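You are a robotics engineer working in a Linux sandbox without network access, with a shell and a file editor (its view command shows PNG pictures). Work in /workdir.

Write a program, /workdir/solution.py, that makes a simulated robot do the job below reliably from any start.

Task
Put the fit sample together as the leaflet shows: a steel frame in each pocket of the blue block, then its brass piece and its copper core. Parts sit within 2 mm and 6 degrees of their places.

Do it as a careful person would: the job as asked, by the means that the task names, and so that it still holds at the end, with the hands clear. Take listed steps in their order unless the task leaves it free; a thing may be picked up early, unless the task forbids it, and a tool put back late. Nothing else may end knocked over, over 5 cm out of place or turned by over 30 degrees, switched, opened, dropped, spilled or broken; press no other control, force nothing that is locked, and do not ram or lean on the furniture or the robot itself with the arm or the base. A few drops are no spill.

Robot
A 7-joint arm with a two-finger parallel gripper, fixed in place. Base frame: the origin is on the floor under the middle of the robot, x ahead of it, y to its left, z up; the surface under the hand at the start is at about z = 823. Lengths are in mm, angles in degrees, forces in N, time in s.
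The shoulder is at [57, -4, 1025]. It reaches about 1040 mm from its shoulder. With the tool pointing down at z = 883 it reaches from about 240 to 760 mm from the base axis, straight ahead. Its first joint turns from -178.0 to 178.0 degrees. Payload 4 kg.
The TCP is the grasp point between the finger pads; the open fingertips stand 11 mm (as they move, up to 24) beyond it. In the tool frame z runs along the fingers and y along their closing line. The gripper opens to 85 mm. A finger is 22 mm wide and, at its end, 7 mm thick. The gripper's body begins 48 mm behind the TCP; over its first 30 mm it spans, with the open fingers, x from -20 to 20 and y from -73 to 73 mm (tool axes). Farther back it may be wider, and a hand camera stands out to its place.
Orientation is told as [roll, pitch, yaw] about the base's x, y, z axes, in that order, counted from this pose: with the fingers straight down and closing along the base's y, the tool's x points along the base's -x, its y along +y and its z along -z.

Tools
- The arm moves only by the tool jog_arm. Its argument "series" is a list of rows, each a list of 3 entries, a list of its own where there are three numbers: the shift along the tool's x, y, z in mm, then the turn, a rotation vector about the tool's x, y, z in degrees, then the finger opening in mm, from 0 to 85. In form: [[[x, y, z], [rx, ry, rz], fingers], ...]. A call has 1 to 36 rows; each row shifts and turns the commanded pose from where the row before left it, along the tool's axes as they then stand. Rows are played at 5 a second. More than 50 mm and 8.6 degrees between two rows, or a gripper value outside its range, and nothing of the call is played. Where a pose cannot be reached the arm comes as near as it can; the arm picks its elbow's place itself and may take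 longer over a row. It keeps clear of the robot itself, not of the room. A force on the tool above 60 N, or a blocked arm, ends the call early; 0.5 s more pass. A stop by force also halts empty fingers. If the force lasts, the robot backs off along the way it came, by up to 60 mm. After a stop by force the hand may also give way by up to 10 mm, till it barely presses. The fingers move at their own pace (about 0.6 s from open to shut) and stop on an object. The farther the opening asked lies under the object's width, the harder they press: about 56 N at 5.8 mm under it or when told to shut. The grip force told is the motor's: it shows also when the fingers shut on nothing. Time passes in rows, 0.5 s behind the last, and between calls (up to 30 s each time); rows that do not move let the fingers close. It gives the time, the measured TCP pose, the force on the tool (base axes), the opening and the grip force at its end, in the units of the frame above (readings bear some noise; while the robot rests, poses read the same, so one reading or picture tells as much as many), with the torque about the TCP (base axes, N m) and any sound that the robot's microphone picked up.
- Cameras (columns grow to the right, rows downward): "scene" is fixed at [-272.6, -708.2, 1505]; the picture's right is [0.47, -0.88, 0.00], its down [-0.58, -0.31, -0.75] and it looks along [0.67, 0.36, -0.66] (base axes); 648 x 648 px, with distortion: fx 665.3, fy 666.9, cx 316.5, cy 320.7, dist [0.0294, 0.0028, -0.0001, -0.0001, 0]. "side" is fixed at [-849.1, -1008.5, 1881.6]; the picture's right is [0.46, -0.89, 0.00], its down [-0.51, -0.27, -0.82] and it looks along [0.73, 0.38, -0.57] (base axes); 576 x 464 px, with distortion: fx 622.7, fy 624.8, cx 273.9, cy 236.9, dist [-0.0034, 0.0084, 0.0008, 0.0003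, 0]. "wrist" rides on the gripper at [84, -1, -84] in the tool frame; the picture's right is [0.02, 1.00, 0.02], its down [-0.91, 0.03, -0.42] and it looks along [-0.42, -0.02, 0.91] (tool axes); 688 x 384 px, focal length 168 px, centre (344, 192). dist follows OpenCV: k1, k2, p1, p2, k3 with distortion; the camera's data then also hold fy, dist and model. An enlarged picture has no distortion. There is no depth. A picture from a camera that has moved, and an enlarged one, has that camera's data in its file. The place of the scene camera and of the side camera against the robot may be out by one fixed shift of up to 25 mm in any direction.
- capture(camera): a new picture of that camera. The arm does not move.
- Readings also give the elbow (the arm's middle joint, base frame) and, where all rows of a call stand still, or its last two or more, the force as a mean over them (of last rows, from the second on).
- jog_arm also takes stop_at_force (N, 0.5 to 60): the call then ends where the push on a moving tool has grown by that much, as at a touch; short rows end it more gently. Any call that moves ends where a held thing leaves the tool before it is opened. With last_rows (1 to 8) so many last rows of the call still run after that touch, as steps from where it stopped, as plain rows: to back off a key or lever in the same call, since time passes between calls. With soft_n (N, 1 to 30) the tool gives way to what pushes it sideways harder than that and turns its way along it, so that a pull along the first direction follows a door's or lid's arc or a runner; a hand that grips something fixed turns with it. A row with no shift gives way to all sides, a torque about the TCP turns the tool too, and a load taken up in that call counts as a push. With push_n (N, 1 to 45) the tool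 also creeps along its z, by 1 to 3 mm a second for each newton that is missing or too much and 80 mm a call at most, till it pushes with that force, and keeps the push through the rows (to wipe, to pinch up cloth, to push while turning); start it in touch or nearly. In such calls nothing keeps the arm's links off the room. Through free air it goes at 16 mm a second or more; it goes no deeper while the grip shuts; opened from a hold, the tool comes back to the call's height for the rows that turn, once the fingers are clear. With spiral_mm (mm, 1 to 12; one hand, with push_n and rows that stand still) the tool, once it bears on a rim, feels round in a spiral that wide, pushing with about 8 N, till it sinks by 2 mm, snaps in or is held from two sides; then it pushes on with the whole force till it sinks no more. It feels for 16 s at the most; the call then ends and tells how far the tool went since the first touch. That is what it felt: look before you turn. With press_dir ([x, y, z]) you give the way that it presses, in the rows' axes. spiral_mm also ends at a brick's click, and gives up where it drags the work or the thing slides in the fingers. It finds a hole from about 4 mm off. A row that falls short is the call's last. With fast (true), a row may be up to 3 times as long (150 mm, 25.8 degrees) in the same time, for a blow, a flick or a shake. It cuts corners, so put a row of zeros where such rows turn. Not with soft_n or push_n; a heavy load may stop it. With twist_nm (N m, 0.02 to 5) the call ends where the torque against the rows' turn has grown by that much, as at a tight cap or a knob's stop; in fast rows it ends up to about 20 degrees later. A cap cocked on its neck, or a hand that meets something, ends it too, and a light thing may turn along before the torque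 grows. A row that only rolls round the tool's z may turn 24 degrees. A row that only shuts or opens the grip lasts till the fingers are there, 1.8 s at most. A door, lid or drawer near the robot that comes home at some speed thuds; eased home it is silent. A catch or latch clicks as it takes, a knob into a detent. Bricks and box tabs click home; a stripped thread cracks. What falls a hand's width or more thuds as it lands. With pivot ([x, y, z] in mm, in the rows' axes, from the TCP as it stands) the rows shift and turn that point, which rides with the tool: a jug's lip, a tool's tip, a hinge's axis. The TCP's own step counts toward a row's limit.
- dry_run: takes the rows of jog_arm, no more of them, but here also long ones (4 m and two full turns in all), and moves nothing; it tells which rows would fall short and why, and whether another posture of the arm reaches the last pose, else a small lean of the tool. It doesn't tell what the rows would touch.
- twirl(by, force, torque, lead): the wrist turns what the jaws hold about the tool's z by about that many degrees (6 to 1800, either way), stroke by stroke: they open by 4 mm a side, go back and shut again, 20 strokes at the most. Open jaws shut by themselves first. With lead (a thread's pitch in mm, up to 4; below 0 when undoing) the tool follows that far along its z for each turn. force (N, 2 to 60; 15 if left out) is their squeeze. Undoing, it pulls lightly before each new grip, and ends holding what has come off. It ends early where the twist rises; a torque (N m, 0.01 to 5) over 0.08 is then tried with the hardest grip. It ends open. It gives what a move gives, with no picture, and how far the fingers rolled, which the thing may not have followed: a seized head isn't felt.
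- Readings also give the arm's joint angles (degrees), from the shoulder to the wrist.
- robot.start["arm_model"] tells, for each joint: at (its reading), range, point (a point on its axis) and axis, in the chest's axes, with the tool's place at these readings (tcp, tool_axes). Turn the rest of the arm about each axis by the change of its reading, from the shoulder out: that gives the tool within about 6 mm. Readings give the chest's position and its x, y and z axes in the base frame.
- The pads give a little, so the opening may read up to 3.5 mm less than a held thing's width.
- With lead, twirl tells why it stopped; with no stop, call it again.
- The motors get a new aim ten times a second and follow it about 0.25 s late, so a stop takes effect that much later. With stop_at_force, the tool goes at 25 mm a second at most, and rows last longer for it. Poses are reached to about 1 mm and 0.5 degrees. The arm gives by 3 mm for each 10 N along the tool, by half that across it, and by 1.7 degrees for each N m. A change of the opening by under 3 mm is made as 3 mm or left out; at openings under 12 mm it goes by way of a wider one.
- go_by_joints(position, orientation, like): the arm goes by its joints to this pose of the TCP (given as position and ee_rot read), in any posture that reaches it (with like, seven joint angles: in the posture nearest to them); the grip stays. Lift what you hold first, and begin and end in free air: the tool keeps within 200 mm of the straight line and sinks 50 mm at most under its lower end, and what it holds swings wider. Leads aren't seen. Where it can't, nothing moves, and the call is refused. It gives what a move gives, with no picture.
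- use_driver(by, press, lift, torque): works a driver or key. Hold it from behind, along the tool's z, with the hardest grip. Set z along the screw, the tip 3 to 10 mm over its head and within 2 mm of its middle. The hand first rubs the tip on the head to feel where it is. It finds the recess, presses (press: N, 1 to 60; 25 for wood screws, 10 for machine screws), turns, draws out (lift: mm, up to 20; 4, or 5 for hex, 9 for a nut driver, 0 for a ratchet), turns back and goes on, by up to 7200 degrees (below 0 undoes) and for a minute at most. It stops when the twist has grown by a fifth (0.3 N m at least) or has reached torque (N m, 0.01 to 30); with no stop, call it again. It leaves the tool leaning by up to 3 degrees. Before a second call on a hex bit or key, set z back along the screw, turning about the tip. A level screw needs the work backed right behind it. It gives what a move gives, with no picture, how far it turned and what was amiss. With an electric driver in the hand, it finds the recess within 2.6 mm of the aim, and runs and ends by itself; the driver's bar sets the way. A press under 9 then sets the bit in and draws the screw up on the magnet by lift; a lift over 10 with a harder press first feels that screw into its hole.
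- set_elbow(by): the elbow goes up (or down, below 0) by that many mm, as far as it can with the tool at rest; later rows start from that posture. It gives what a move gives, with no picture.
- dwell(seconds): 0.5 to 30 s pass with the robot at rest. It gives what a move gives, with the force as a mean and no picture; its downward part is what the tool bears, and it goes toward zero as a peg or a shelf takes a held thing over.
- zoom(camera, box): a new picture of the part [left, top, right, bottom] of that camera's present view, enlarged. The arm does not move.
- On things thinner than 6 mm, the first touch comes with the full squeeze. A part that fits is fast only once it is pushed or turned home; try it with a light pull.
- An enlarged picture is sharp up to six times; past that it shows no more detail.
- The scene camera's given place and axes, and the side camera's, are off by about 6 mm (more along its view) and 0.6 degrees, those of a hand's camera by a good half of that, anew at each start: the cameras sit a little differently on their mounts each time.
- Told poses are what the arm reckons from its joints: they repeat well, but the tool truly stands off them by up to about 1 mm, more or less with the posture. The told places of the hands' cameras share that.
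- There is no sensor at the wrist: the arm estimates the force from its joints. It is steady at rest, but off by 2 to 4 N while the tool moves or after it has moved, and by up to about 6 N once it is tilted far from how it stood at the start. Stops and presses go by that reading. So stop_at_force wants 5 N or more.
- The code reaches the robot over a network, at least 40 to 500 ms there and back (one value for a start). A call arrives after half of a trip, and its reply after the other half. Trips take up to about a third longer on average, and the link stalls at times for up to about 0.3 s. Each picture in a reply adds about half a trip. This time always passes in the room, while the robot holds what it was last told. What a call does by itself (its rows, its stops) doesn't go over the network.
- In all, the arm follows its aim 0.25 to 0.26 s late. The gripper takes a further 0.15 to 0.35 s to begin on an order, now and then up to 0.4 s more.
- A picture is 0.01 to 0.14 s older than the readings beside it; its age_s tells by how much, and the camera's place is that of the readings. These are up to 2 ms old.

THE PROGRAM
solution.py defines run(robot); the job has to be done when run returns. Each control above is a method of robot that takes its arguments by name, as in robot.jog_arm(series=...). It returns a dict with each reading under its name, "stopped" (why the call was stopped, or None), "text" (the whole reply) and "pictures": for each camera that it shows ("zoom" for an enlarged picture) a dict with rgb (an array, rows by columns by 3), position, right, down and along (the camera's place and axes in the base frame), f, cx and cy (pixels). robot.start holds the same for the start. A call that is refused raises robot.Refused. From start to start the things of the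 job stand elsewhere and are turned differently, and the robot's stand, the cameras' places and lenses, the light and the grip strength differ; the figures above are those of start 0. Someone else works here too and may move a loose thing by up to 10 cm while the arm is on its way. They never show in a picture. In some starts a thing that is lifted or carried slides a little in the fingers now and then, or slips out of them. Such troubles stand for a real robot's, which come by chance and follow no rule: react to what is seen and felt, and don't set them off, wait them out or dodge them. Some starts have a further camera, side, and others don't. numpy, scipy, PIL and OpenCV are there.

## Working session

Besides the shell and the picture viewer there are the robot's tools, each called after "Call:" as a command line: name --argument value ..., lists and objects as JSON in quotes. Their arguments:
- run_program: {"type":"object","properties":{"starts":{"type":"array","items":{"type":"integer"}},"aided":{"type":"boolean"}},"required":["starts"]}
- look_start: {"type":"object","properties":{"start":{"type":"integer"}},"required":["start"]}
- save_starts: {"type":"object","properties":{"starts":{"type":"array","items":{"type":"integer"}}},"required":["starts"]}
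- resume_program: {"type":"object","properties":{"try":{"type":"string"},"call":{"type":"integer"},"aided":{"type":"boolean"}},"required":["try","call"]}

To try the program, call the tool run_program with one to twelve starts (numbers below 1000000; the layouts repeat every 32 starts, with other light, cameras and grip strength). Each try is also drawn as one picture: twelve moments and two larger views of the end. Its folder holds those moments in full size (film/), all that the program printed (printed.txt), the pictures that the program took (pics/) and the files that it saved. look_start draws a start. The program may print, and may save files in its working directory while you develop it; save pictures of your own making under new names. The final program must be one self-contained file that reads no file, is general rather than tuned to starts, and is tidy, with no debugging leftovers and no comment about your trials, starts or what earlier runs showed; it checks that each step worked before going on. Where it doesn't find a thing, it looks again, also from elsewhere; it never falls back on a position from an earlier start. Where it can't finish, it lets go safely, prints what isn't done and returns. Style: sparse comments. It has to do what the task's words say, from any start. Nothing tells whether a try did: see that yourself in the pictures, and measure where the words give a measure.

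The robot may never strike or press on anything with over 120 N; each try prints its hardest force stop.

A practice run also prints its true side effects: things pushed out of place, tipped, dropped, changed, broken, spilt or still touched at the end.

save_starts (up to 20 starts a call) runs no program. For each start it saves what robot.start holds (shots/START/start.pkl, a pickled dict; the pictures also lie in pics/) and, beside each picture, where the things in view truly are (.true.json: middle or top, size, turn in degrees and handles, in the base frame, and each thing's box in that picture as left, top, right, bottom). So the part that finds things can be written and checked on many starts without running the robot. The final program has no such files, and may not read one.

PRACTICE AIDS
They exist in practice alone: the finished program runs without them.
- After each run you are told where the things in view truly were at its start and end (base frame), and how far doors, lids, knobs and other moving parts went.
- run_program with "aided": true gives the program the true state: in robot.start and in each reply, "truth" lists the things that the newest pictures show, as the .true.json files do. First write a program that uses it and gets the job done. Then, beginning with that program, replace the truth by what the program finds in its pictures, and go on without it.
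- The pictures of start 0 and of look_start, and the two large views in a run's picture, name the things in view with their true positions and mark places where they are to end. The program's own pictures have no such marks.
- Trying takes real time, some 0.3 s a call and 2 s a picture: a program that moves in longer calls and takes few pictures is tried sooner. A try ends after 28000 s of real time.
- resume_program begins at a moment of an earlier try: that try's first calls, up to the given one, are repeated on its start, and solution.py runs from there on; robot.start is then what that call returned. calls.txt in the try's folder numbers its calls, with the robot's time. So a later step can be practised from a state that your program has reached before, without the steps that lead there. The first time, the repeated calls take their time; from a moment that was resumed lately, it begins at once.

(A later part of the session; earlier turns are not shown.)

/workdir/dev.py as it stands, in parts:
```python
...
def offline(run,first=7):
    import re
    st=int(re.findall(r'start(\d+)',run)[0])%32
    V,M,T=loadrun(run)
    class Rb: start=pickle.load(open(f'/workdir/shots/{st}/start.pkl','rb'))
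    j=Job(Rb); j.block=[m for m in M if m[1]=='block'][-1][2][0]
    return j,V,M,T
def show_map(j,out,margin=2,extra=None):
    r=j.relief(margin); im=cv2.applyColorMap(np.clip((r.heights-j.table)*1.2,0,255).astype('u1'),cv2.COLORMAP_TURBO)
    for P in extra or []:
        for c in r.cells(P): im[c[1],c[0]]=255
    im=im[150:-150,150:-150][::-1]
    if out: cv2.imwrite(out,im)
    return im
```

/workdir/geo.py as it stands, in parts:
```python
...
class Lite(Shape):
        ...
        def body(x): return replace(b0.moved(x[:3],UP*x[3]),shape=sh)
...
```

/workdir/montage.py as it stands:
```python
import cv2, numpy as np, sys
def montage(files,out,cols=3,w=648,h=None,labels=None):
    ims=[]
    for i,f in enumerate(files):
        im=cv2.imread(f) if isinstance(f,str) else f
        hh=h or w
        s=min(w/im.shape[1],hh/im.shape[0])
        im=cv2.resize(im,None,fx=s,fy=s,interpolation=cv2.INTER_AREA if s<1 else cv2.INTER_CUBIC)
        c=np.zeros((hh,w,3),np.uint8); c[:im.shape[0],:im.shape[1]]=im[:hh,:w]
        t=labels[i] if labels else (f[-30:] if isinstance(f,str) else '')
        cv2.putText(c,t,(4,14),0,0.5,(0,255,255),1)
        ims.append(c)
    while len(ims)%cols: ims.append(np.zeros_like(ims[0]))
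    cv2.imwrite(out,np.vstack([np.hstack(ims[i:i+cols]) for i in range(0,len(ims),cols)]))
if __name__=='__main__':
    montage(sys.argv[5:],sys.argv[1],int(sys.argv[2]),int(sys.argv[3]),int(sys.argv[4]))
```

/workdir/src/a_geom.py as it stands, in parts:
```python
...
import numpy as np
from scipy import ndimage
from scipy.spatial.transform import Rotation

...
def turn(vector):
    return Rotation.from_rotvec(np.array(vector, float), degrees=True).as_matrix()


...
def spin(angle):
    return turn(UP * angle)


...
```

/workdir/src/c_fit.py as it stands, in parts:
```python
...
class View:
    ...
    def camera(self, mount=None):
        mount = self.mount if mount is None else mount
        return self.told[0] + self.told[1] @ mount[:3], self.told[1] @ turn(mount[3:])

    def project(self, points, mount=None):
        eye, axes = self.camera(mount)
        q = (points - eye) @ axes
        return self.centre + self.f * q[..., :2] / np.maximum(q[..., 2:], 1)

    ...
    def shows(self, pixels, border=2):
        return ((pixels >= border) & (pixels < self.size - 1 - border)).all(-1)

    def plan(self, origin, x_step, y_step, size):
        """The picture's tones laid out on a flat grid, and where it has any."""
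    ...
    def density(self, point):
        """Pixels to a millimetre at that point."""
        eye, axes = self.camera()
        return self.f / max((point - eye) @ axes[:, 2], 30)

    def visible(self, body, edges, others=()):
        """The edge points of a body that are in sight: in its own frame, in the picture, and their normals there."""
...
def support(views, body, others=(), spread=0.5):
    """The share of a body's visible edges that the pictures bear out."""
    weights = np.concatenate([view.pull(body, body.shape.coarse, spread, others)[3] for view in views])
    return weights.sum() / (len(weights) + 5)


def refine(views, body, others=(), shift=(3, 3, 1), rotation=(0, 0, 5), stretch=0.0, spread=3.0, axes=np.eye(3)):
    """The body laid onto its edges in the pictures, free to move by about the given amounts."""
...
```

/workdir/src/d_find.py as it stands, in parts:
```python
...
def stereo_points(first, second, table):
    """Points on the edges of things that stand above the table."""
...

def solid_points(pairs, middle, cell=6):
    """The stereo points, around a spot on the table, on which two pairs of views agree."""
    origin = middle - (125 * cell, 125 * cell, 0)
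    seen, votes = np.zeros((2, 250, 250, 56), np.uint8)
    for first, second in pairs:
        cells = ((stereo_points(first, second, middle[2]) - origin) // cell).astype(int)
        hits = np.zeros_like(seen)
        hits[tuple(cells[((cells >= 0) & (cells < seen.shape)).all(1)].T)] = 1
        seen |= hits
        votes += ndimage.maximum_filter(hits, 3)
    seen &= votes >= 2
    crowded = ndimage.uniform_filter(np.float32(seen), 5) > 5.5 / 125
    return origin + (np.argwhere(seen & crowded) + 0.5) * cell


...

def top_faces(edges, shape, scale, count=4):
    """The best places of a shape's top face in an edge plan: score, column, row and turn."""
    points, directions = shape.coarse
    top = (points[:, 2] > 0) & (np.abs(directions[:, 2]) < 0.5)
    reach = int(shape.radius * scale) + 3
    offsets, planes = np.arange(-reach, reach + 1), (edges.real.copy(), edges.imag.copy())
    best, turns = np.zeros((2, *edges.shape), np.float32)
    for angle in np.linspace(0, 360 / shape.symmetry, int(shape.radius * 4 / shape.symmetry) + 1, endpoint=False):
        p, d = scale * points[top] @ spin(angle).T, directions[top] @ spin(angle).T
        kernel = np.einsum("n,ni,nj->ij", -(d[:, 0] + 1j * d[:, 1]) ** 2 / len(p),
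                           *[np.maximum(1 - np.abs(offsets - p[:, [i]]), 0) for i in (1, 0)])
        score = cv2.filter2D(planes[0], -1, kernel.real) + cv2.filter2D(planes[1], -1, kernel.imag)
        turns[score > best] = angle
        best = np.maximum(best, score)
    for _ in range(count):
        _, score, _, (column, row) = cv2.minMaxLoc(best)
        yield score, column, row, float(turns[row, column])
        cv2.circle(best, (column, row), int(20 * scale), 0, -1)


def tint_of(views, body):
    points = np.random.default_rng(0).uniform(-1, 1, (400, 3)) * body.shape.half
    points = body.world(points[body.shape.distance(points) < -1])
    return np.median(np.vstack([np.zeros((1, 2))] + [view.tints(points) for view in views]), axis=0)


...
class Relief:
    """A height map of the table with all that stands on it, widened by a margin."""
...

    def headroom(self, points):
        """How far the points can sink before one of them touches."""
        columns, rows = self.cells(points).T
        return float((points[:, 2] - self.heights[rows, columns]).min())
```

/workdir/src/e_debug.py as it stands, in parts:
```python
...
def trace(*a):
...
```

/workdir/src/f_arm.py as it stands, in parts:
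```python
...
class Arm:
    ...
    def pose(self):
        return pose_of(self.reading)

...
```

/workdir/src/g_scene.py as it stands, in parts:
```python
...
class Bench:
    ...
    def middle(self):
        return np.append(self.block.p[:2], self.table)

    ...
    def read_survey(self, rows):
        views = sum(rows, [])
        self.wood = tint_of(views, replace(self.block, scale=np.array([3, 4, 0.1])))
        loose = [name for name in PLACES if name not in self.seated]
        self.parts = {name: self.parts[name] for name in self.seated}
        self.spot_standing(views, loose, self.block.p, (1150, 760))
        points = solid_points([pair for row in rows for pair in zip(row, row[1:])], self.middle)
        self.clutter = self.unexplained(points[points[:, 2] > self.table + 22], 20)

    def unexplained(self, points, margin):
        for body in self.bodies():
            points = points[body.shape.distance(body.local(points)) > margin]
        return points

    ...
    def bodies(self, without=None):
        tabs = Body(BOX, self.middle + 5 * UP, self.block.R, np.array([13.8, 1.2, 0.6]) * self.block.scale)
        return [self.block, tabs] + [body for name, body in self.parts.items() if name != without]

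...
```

View /workdir/my/rel.png

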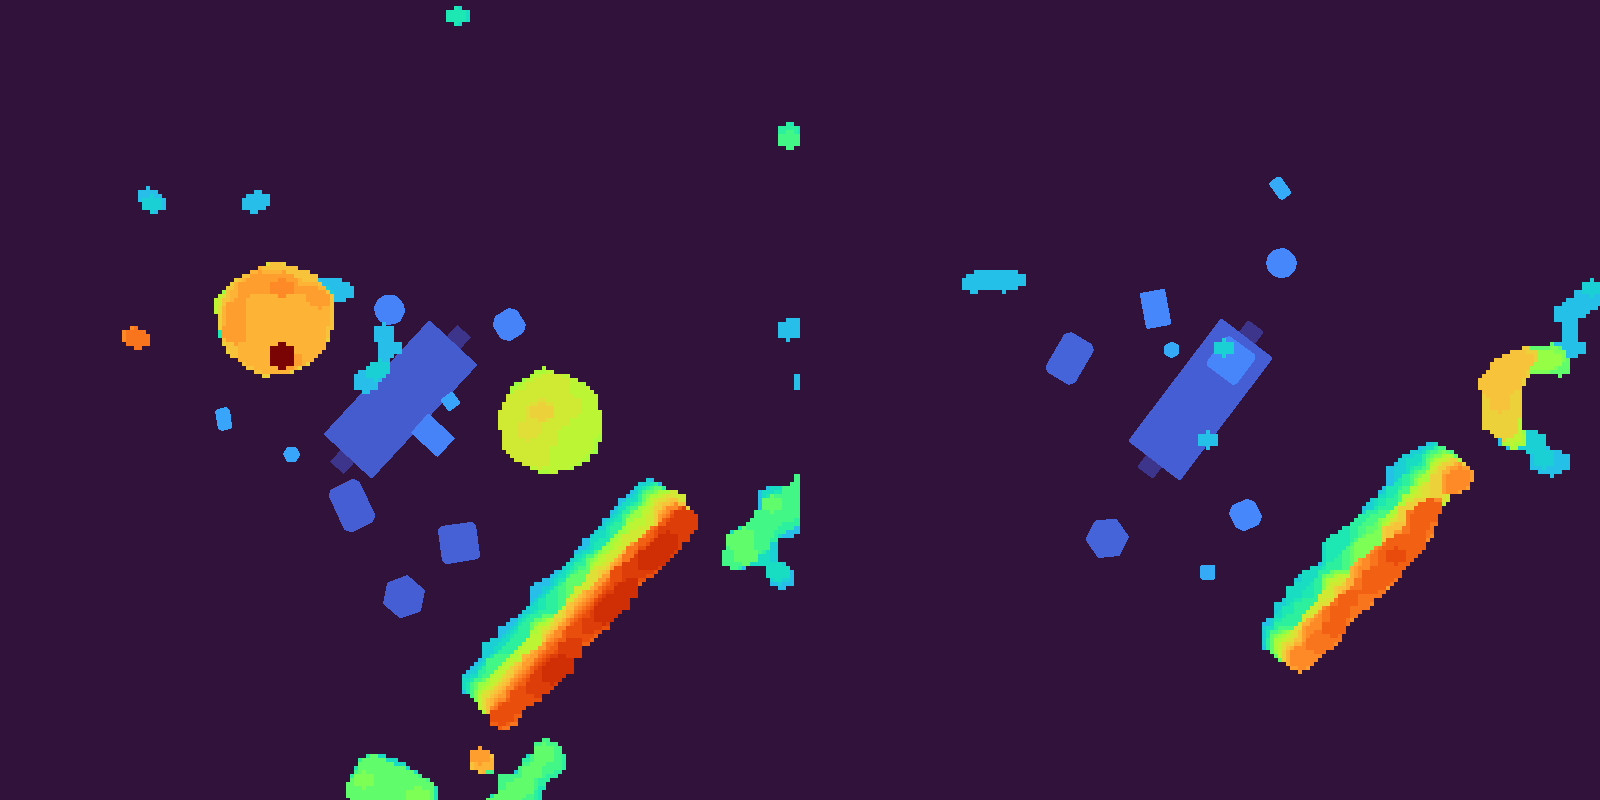

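```bash
cd /workdir && sed -n '274,296p' runs/015_start3/trace.txt | grep -v ^pic | cut -c1-130; python - <<'E'
s=open('src/d_find.py').read()
a=s.index('def solid_points'); b=s.index('def top_faces')
s=s[:a]+'''def on_edges(views, points):
    """Those of the points that fall on an edge in most views."""
    shown, edged = np.zeros((2, len(points)))
    for view in views:
        edges = cv2.dilate(np.abs(edge_field(view.tone)), np.ones((3, 3))) > 0.3
        pixels = view.project(points)
        inside = view.shows(pixels)
        shown += inside
        edged[inside] += edges[tuple(np.round(pixels[inside]).astype(int).T[::-1])]
    return points[edged > 0.7 * shown]


def solid_points(rows, middle, cell=6):
    """The stereo points around a spot on the table that rows of views agree on."""
    origin = middle - (125 * cell, 125 * cell, 0)
    votes, found = np.zeros((250, 250, 56), np.uint8), []
    for first, second in [pair for row in rows for pair in zip(row, row[1:])]:
        points = stereo_points(first, second, middle[2])
        found.append(points[((points >= origin) & (points < origin + cell * np.array(votes.shape))).all(1)])
        hits = np.zeros_like(votes)
        hits[tuple(((found[-1] - origin) // cell).astype(int).T)] = 1
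        votes += ndimage.maximum_filter(hits, 3)
    points = on_edges(sum(rows, []), np.vstack(found))
    cells, first = np.unique(((points - origin) // cell).astype(int), return_index=True, axis=0)
    return points[first[votes[tuple(cells.T)] >= 2]]


def in_company(points, radius, least):
    return points[KDTree(points).query_ball_point(points, radius, return_length=True) >= least]


def edge_field(tone):
    """Edges as complex numbers with twice the angle of their normals."""
    dx, dy = [cv2.Scharr(tone, -1, *order, scale=1 / 32) for order in ((1, 0), (0, 1))]
    xx, yy, xy = [cv2.transform(product, np.ones((1, 3))) for product in (dx * dx, dy * dy, dx * dy)]
    return (xx - yy + 2j * xy) / (xx + yy + cv2.GaussianBlur(xx + yy, (0, 0), 2) / 2 + 0.03 ** 2)


def edge_plan(views, origin, steps, size):
    """The edges that the views agree on in a level plane."""
    total, count = np.zeros(size[::-1], np.complex64), np.zeros(size[::-1], np.float32)
    rows, columns = np.indices(size[::-1], np.float32, sparse=True)
    for view in views:
        tone, clear = view.plan(origin, steps[:, 0], steps[:, 1], size)
        x, y, z = np.linalg.solve(steps, view.camera()[0] - origin).tolist()
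        weight = clear / (1 + ((columns - x) ** 2 + (rows - y) ** 2) / z ** 2) ** 2
        total += edge_field(tone) * weight
        count += weight
    return total / (np.abs(total) + 0.25 * (count + 0.3))


'''+s[b:]
s=s.replace('''def tint_of''','''def best_fit(views, body, turns, shifts, others=(), tries=5, **freedom):
    """Tries a body in all the given attitudes and shifts, and refines the likeliest; gives its support and pose."""
    cell, scores = 1.3, np.zeros((len(turns), len(shifts)))
    for view in views:
        shrink = 1 / (cell * view.density(body.p))
        offsets = np.round((view.project(body.p + shifts) - view.project(body.p)) * shrink).astype(int)
        reach = np.abs(offsets).max()
        edges = edge_field(cv2.resize(view.tone, None, fx=2 * shrink, fy=2 * shrink, interpolation=cv2.INTER_AREA))
        edges = ndimage.gaussian_filter(edges, 2)[::2, ::2]
        windows = sliding_window_view(np.pad(edges / (np.abs(edges) + 0.3), reach + 1), (2 * reach + 1,) * 2)
        for score, R in zip(scores, turns):
            _, pixels, normals = view.visible(replace(body, R=R), [edges[::2] for edges in body.shape.coarse])
            columns, rows = np.round(pixels * shrink + 0.75).astype(int).T
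            match = np.tensordot((normals @ (1, -1j)) ** 2, windows[rows, columns], 1).real / (len(rows) + 10)
            score += match[offsets[:, 1] + reach, offsets[:, 0] + reach]
    guesses = [replace(body, p=body.p + shifts[scores[i].argmax()], R=turns[i]) for i in np.argsort(-scores.max(1))]
    fits = [refine(views, guess, others, spread=2, **freedom) for guess in guesses[:tries]]
    trace("fits", np.sort(scores.max(1))[::-1][:tries], np.array([support(views, seen, others) for seen in fits]))
    return max(((support(views, seen, others), seen) for seen in fits), key=lambda entry: entry[0])


def attitudes(shape, leans, step=11):
    """Axes for a shape at each of the leans, in every direction and roll."""
    period = 360 / shape.symmetry
    rolls = np.arange(0, period, period / (2 * round(period / step / 2)))
    return [spin(heading) @ turn((0, lean, 0)) @ spin(roll) for lean in leans for roll in rolls
            for heading in np.arange(0, 180 if lean == 90 else 360, step / max(np.sin(np.radians(lean)), 0.01))]


def lattice(*reaches, step=1.5):
    return np.array(list(itertools.product(*[np.arange(-reach, reach + 0.1, step) for reach in reaches])))


def tint_of''')
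open('src/d_find.py','w').write(s)
s=open('src/a_geom.py').read()
s=s.replace("from scipy import ndimage\n","from numpy.lib.stride_tricks import sliding_window_view\nfrom scipy import ndimage\nfrom scipy.spatial import KDTree\n")
open('src/a_geom.py','w').write(s)
s=open('src/g_scene.py').read()
a=s.index('        points = solid_points('); b=s.index('    def unexplained')
s=s[:a]+'''        points = solid_points(rows, self.middle)
        self.solid = points
        low = Relief(self.middle, self.bodies(), points[:0], 12).under(points) < self.table + 1
        self.clutter = in_company(points[low & (points[:, 2] > self.table + 25)], 25, 10)

'''+s[b:]
open('src/g_scene.py','w').write(s)
s=open('src/d_find.py').read()
s=s.replace('''    def headroom(self, points):
        """How far the points can sink before one of them touches."""
        columns, rows = self.cells(points).T
        return float((points[:, 2] - self.heights[rows, columns]).min())
''','''    def under(self, points):
        return self.heights[tuple(self.cells(points).T[::-1])]

    def headroom(self, points):
        """How far the points can sink before one of them touches."""
        return float((points[:, 2] - self.under(points)).min())
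''')
open('src/d_find.py','w').write(s)
E
cat > t7.py <<'E'
from dev import *
for st in sys.argv[1:]:
    j,V,M,T=offline('015_start'+st); j.read_survey([V[7:15],V[15:23],V[23:32]]); show_map(j,f'my/map{st}.png',5,[j.solid[j.solid[:,2]>j.table+25]])
E
(python t7.py 28 0 2 & python t7.py 18 3 12; wait); python montage.py my/rel.png 3 600 600 my/map{28,0,2,18,3,12}.png
```

```text
jog 2 {} [ 432.05 -400.9   708.65] [-0.05  0.5   0.55] 0.32 t270.6 F[0.5, 0.6, -2.5] T[-0.22, 0.07, 0.02] w36.8 g41.7 q[-47, 56, 0
held [ 0.99  0.18 -0.09] [ 0.    0.08 -0.05] 0.82
line up [-0.14  0.12 -0.15] [-0.02  0.06 -0.38] 0.23
jog 5 {'stop_at_force': 12} [ 432.05 -400.9   701.65] [0.05 0.3  1.55] 0.25 t272.6 F[-0.9, 2.8, 0.1] T[-0.43, -0.03, 0.09] w36.8 g
jog 5 {'stop_at_force': 20} [ 432.1  -400.6   690.92] [-0.2   0.3  10.48] 0.14 t274.3 F[-0.6, 0.5, -2.4] T[-0.03, 0.05, 0.12] w36.
lowered 10.46
jog 3 {} [ 431.9 -400.3  714.7] [-0.1 -0.2  1. ] 0.32 t275.6 F[0.1, 0.1, -3.2] T[-0.18, -0.1, -0.05] w36.8 g41.8 q[-47, 55, 1, 86,
held [-0.38 -0.14 -0.19] [ 0.06 -0.13 -0.03] 0.80
line up [-0.2   0.32 -0.16] [ 0.27  0.04 -7.08] 0.15
jog 1 {} [ 432.07 -400.46  715.7 ] [-0.17 -0.14  1.5 ] 0.44 t276.8 F[0.0, 1.6, -2.0] T[-0.38, -0.15, -0.1] w36.8 g42.0 q[-47, 54, 
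jog 2 {} [ 432.07 -400.46  708.62] [-0.27 -0.04 -0.62] 0.48 t277.8 F[1.0, 0.4, -2.8] T[-0.18, 0.1, -0.08] w36.8 g41.2 q[-46, 55, 1
jog 2 {} [ 432.07 -400.46  708.62] [ 0.33 -0.04  0.48] 0.38 t278.8 F[-1.2, 1.1, -0.8] T[-0.38, -0.27, -0.14] w36.8 g41.6 q[-47, 56
held [-0.09 -0.02 -0.05] [ 0.02 -0.02  0.03] 0.80
line up [-0.18  0.3  -0.02] [-0.25 -0.05 -0.39] 0.36
jog 5 {'stop_at_force': 12} [ 432.07 -400.46  701.62] [ 0.43 -0.04  1.08] 0.38 t280.8 F[-0.5, 0.4, 0.4] T[-0.14, -0.05, -0.09] w36
jog 4 {'stop_at_force': 20} [ 432.07 -400.46  689.92] [ 0.13  0.26 12.58] 0.41 t282.4 F[-1.1, 1.8, -0.3] T[-0.11, -0.03, -0.12] w3
lowered 11.52
jog 3 {} [ 432.2  -400.2   714.44] [ 0.1   0.1  -0.24] 0.14 t284.4 F[0.1, 1.0, -2.4] T[-0.36, -0.09, -0.31] w36.8 g41.3 q[-47, 55,
held [ 0.19  0.05 -0.1 ] [-0.08  0.35  0.06] 0.81
```

View /workdir/my/rel.png

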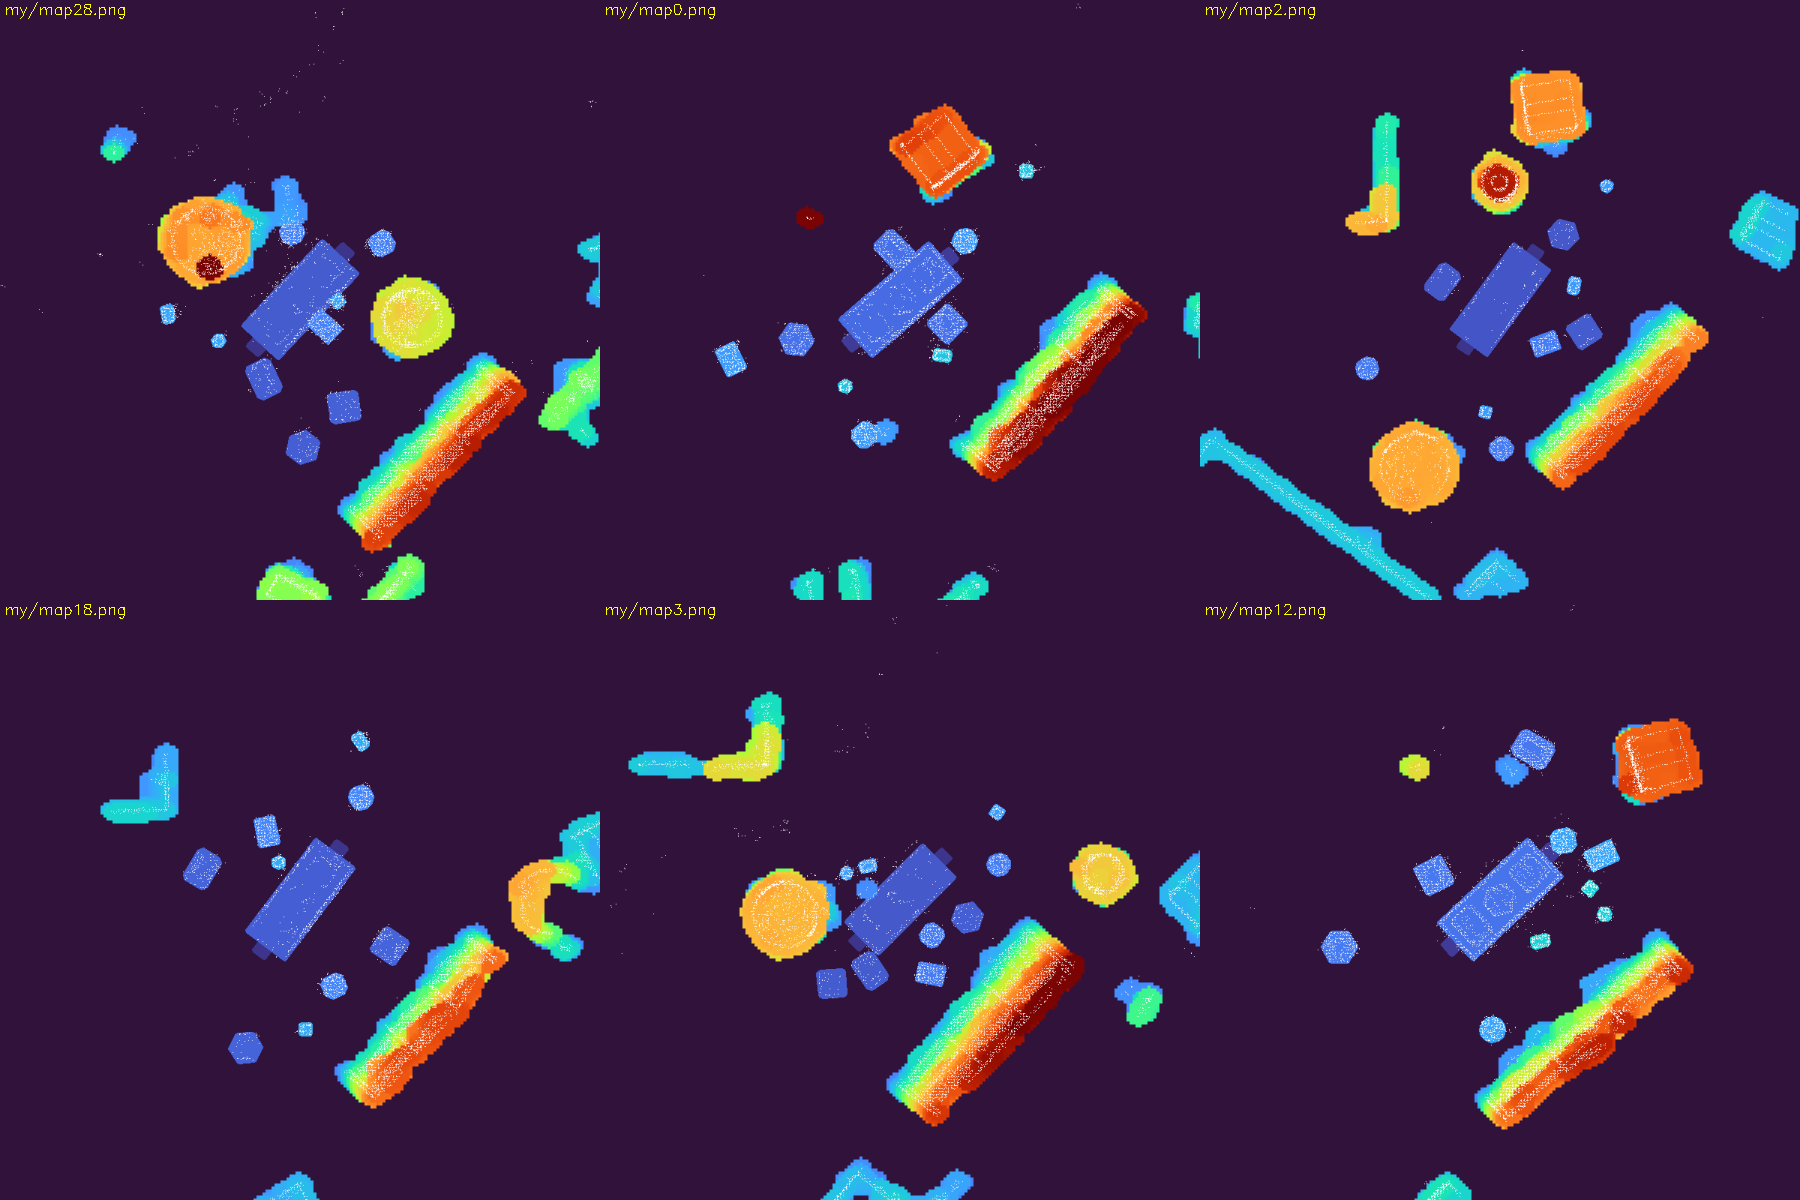

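```bash
cd /workdir && ls && wc -l src/*.py && cat src/a_geom.py src/b_model.py
```

```text
collect.py
dev.py
exp1.py
exp2.py
exp3.py
geo.py
lib0.py
montage.py
moves.py
my
pics
rect.py
runs
shots
solution.py
src
start0
summ.py
t0.py
t1.py
t2.py
t3.py
t4.py
t5.py
t6.py
t7.py
  173 src/a_geom.py
   66 src/b_model.py
  138 src/c_fit.py
  209 src/d_find.py
   34 src/e_debug.py
  188 src/f_arm.py
  168 src/g_scene.py
  314 src/h_job.py
 1290 total
"""Assembles the fit sample: three steel frames, then their brass pieces, then their copper cores."""
import functools
import itertools
from dataclasses import dataclass, replace

import cv2
import numpy as np
from numpy.lib.stride_tricks import sliding_window_view
from scipy import ndimage
from scipy.spatial import KDTree
from scipy.spatial.transform import Rotation

UP = np.array([0.0, 0.0, 1.0])
ORIGIN = np.zeros(3), np.eye(3)
TOOL_DOWN = np.diag([-1.0, 1.0, -1.0])


class Trouble(Exception):
    """A step did not work."""


class Lost(Trouble):
    """A part is not where it should be; the argument is the place where it was last."""


# ---------------------------------------------------------------- geometry

def turn(vector):
    return Rotation.from_rotvec(np.array(vector, float), degrees=True).as_matrix()


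def turn_of(R):
    return Rotation.from_matrix(R).as_rotvec(degrees=True)


def spin(angle):
    return turn(UP * angle)


def bearing(v):
    return np.degrees(np.arctan2(v[1], v[0]))


def wrap(angle, period=360):
    return (angle + period / 2) % period - period / 2


def unit(v):
    return v / np.maximum(np.linalg.norm(v, axis=-1, keepdims=True), 1e-9)


def repeated(points, times):
    return np.vstack([np.array(points, float) @ spin(360 * i / times)[:2, :2].T for i in range(times)])


def oblong(width, length, cut=0.0):
    x, y = width / 2, length / 2
    return repeated([(x, y - cut), (x - cut, y), (cut - x, y), (-x, y - cut)] if cut else [(x, y), (-x, y)], 2)


def hexagon(flats, corner):
    return repeated([spin(corner)[:2, 0] * flats / np.sqrt(3)], 6)


def grown(ring, by):
    """The polygon with each side moved to its right: outward for an anticlockwise one."""
    side = unit(np.roll(ring, -1, 0) - ring)
    after = np.stack([side[:, 1], -side[:, 0]], 1)
    before = np.roll(after, 1, 0)
    return ring + by * (before + after) / (1 + (before * after).sum(1, keepdims=True))


def along_lines(starts, ends, step):
    """Evenly spaced points on line segments, with the segments' directions."""
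    counts = np.maximum(1, np.round(np.linalg.norm(ends - starts, axis=1) / step)).astype(int)
    line = np.repeat(np.arange(len(counts)), counts)
    share = np.concatenate([(np.arange(n) + 0.5) / n for n in counts])[:, None]
    return starts[line] + share * (ends - starts)[line], unit(ends - starts)[line]


class Shape:
    """A chamfered prism along z with through holes, centred on the origin."""
    CELL = 0.25

    def __init__(self, outline, holes, height, symmetry=1, chamfer=1.0, step=1.5):
        self.outline, self.height, self.symmetry, self.chamfer = outline, height, symmetry, chamfer
        self.rings = [outline] + [hole[::-1] for hole in holes]
        self.radius = np.linalg.norm(outline, axis=1).max()
        self.half = np.append(np.abs(outline).max(0), height / 2)
        self.fine = self._edges([(1, 0), (0, 1)], step)
        self.coarse = self._edges([(0.4, 0.4)], step * 1.5)
        self.field = self._field()

    def _edges(self, bevel, step):
        starts, ends, chamfer = [], [], self.chamfer
        for ring in self.rings:
            for end, (inward, lower) in itertools.product((1, -1), bevel):
                loop = np.insert(grown(ring, -inward * chamfer), 2, end * (self.height / 2 - lower * chamfer), 1)
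                starts.append(loop)
                ends.append(np.roll(loop, -1, 0))
            starts.append(np.insert(ring, 2, chamfer - self.height / 2, 1))
            ends.append(np.insert(ring, 2, self.height / 2 - chamfer, 1))
        return along_lines(np.vstack(starts), np.vstack(ends), step)

    def _field(self):
        x, y = np.meshgrid(*[np.arange(-h - 2, h + 2 + self.CELL, self.CELL) for h in self.half[:2]], indexing="ij")
        distance, inside = np.full(x.shape, np.inf), np.zeros(x.shape, bool)
        for ring in self.rings:
            for a, b in zip(ring, np.roll(ring, -1, 0)):
                dx, dy, d = x - a[0], y - a[1], b - a
                t = np.clip((dx * d[0] + dy * d[1]) / (d @ d), 0, 1)
                distance = np.minimum(distance, np.hypot(dx - t * d[0], dy - t * d[1]))
                inside ^= ((a[1] > y) != (b[1] > y)) & ((dx * d[1] - dy * d[0]) * d[1] < 0)
        return np.where(inside, -distance, distance)

    def distance(self, points):
        """Signed distance of points from the surface, below zero inside."""
        bound = self.half[:2] + 2
        near = np.clip(points[..., :2], -bound, bound)
        across = ndimage.map_coordinates(self.field, np.moveaxis((near + bound) / self.CELL, -1, 0), order=1,
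                                         mode="nearest")
        across = across + np.linalg.norm(points[..., :2] - near, axis=-1)
        beyond = np.abs(points[..., 2]) - self.height / 2
        return np.maximum(np.maximum(across, beyond), (across + beyond + self.chamfer) * 0.707)

    def hides(self, points, eye):
        ray = eye - points
        ray[np.abs(ray) < 1e-6] = 1e-6
        a, b = (self.half - points) / ray, (-self.half - points) / ray
        enter, leave = np.maximum(np.minimum(a, b).max(1), 0), np.minimum(np.maximum(a, b).min(1), 1)
        hidden = leave > enter
        t = enter[hidden, None] + (leave - enter)[hidden, None] * np.linspace(0.1, 0.99, 20) ** 1.6
        hidden[hidden] = (self.distance(points[hidden, None] + t[..., None] * ray[hidden, None]) < -0.06).any(1)
        return hidden


@dataclass(frozen=True, eq=False)
class Body:
    shape: Shape
    p: np.ndarray
    R: np.ndarray
    scale: np.ndarray

    def world(self, points):
        return (points * self.scale) @ self.R.T + self.p

    def local(self, points):
        return (points - self.p) @ self.R / self.scale

    def moved(self, shift, rotation=(0, 0, 0)):
        return replace(self, p=self.p + shift, R=turn(rotation) @ self.R)

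    def carried(self, start, end):
        """Where the body is once a tool that holds it has gone from one pose to another."""
        R = end[1] @ start[1].T
        return replace(self, p=end[0] + R @ (self.p - start[0]), R=R @ self.R)

    def corners(self):
        return self.world(np.vstack([np.insert(self.shape.outline, 2, z * self.shape.half[2], 1) for z in (-1, 1)]))

    @property
    def top(self):
        return self.corners()[:, 2].max()

    @property
    def foot(self):
        return self.corners()[:, 2].min()

    @property
    def lean(self):
        return np.degrees(np.arccos(min(1.0, abs(self.R[2, 2]))))


# ---------------------------------------------------------------- the sample, at nominal size

SQUARE, HEXAGON, OBLONG = oblong(52, 52, 3), hexagon(52, 30), oblong(46, 66, 6)
CROSS = repeated([(19, -11), (19, 11), (11, 11)], 4)
SPLINED = repeated([(15.25, -4.5), (20, -4.5), (20, 4.5), (15.25, 4.5)], 6)
WAISTED = repeated([(17, -25), (13, 0), (17, 25)], 2)
SQUARE_CORE, HEXAGON_CORE, OBLONG_CORE = repeated([(12, 0)], 4), hexagon(17, 0), oblong(16, 28, 2)
NESTS = [(-76, SQUARE, CROSS, SQUARE_CORE, 4), (0, HEXAGON, SPLINED, HEXAGON_CORE, 6),
         (74, OBLONG, WAISTED, OBLONG_CORE, 2)]
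NAMES = [("square frame", "hexagon frame", "oblong frame"), ("cross piece", "splined piece", "waisted piece"),
         ("square core", "hexagon core", "oblong core")]
PLACES = {name: (level, nest) for level, names in enumerate(NAMES) for nest, name in enumerate(names)}
HEIGHTS = (26, 38, 50)
GRIP_DEPTHS = (15, 20, 22)
GRIP_FACES = [[(0,), (0,), (0, 90)], [(0,), (0,), (0, 90)], [(45,), (30,), (0, 90)]]
TINTS = np.array([(-0.13, -0.24), (0.08, 0.58), (0.41, 0.25)])  # of each metal, against the wooden table
TINT_SPREADS = np.array([(0.08, 0.11), (0.1, 0.26), (0.14, 0.25)])
PLAY = 0.22
POCKET, BLOCK_TOP = 14, 24
BLOCK = Shape(oblong(230, 94), [grown(n[1], PLAY) + (n[0], 0) for n in NESTS], 15, step=3)
SHAPES = {NAMES[level][i]: Shape(n[1 + level], [grown(n[2 + level], PLAY)] if level < 2 else [], HEIGHTS[level],
                                 n[4])
          for level in range(3) for i, n in enumerate(NESTS)}
BOX = Shape(oblong(20, 20), [], 20, chamfer=0)


def tip_reach(opening):
    """How far the fingertips stand beyond the TCP."""
    return np.interp(opening, [0, 20, 35, 50, 65, 75, 85], [24.3, 24, 23, 21, 17.8, 14.8, 11])


def box(pose, x, y, z):
    bounds = np.array([x, y, z], float)
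    return Body(BOX, pose[0] + pose[1] @ bounds.mean(1), pose[1], np.abs(bounds[:, 1] - bounds[:, 0]) / 20)


def finger_boxes(pose, opening, margin=1.0):
    tip, y = tip_reach(opening), opening / 2
    return [b for s in (-1, 1) for b in (
        box(pose, (-11 - margin, 11 + margin), (s * (y + 0.3), s * (y + 9 + margin)), (tip - 38, tip + margin)),
        box(pose, (-9, 9), (s * (y + 4), s * (y + 16)), (tip - 40, tip - 8)),
        box(pose, (-20, 20), (s * min(y + 1, 10), s * (y + 32)), (-60, tip - 40)))]


@functools.cache
def hand_points(opening):
    """Points on the fingers, the gripper's body, the wrist and the camera, in the tool's frame."""
    def shell(step, *bounds):
        grid = np.stack(np.meshgrid(*[np.linspace(a, b, int(abs(b - a) / step) + 2) for a, b in bounds]), -1)
        outer = np.ones(grid.shape[:3], bool)
        outer[1:-1, 1:-1, 1:-1] = False
        return grid[outer]

    tip, y = tip_reach(opening), opening / 2
    finger = np.vstack([shell(5, (-11, 11), (y, y + 7.5), (tip - 38, tip)),
                        shell(8, (-9, 9), (y + 7, y + 15), (tip - 40, tip - 16)),
                        shell(10, (-18, 18), (y + 3, min(y + 32, 73)), (-48, tip - 42))])
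    wrist = [np.insert(repeated([(46, 0)], 20), 2, z, 1) for z in range(-85, -330, -25)]
    return np.vstack([finger, finger * (1, -1, 1), shell(12, (-20, 20), (-73, 73), (-95, -50)), *wrist,
                      shell(12, (45, 115), (-48, 48), (-115, -60))])


def hand_at(pose, opening):
    return hand_points(round(opening)) @ pose[1].T + pose[0]
```

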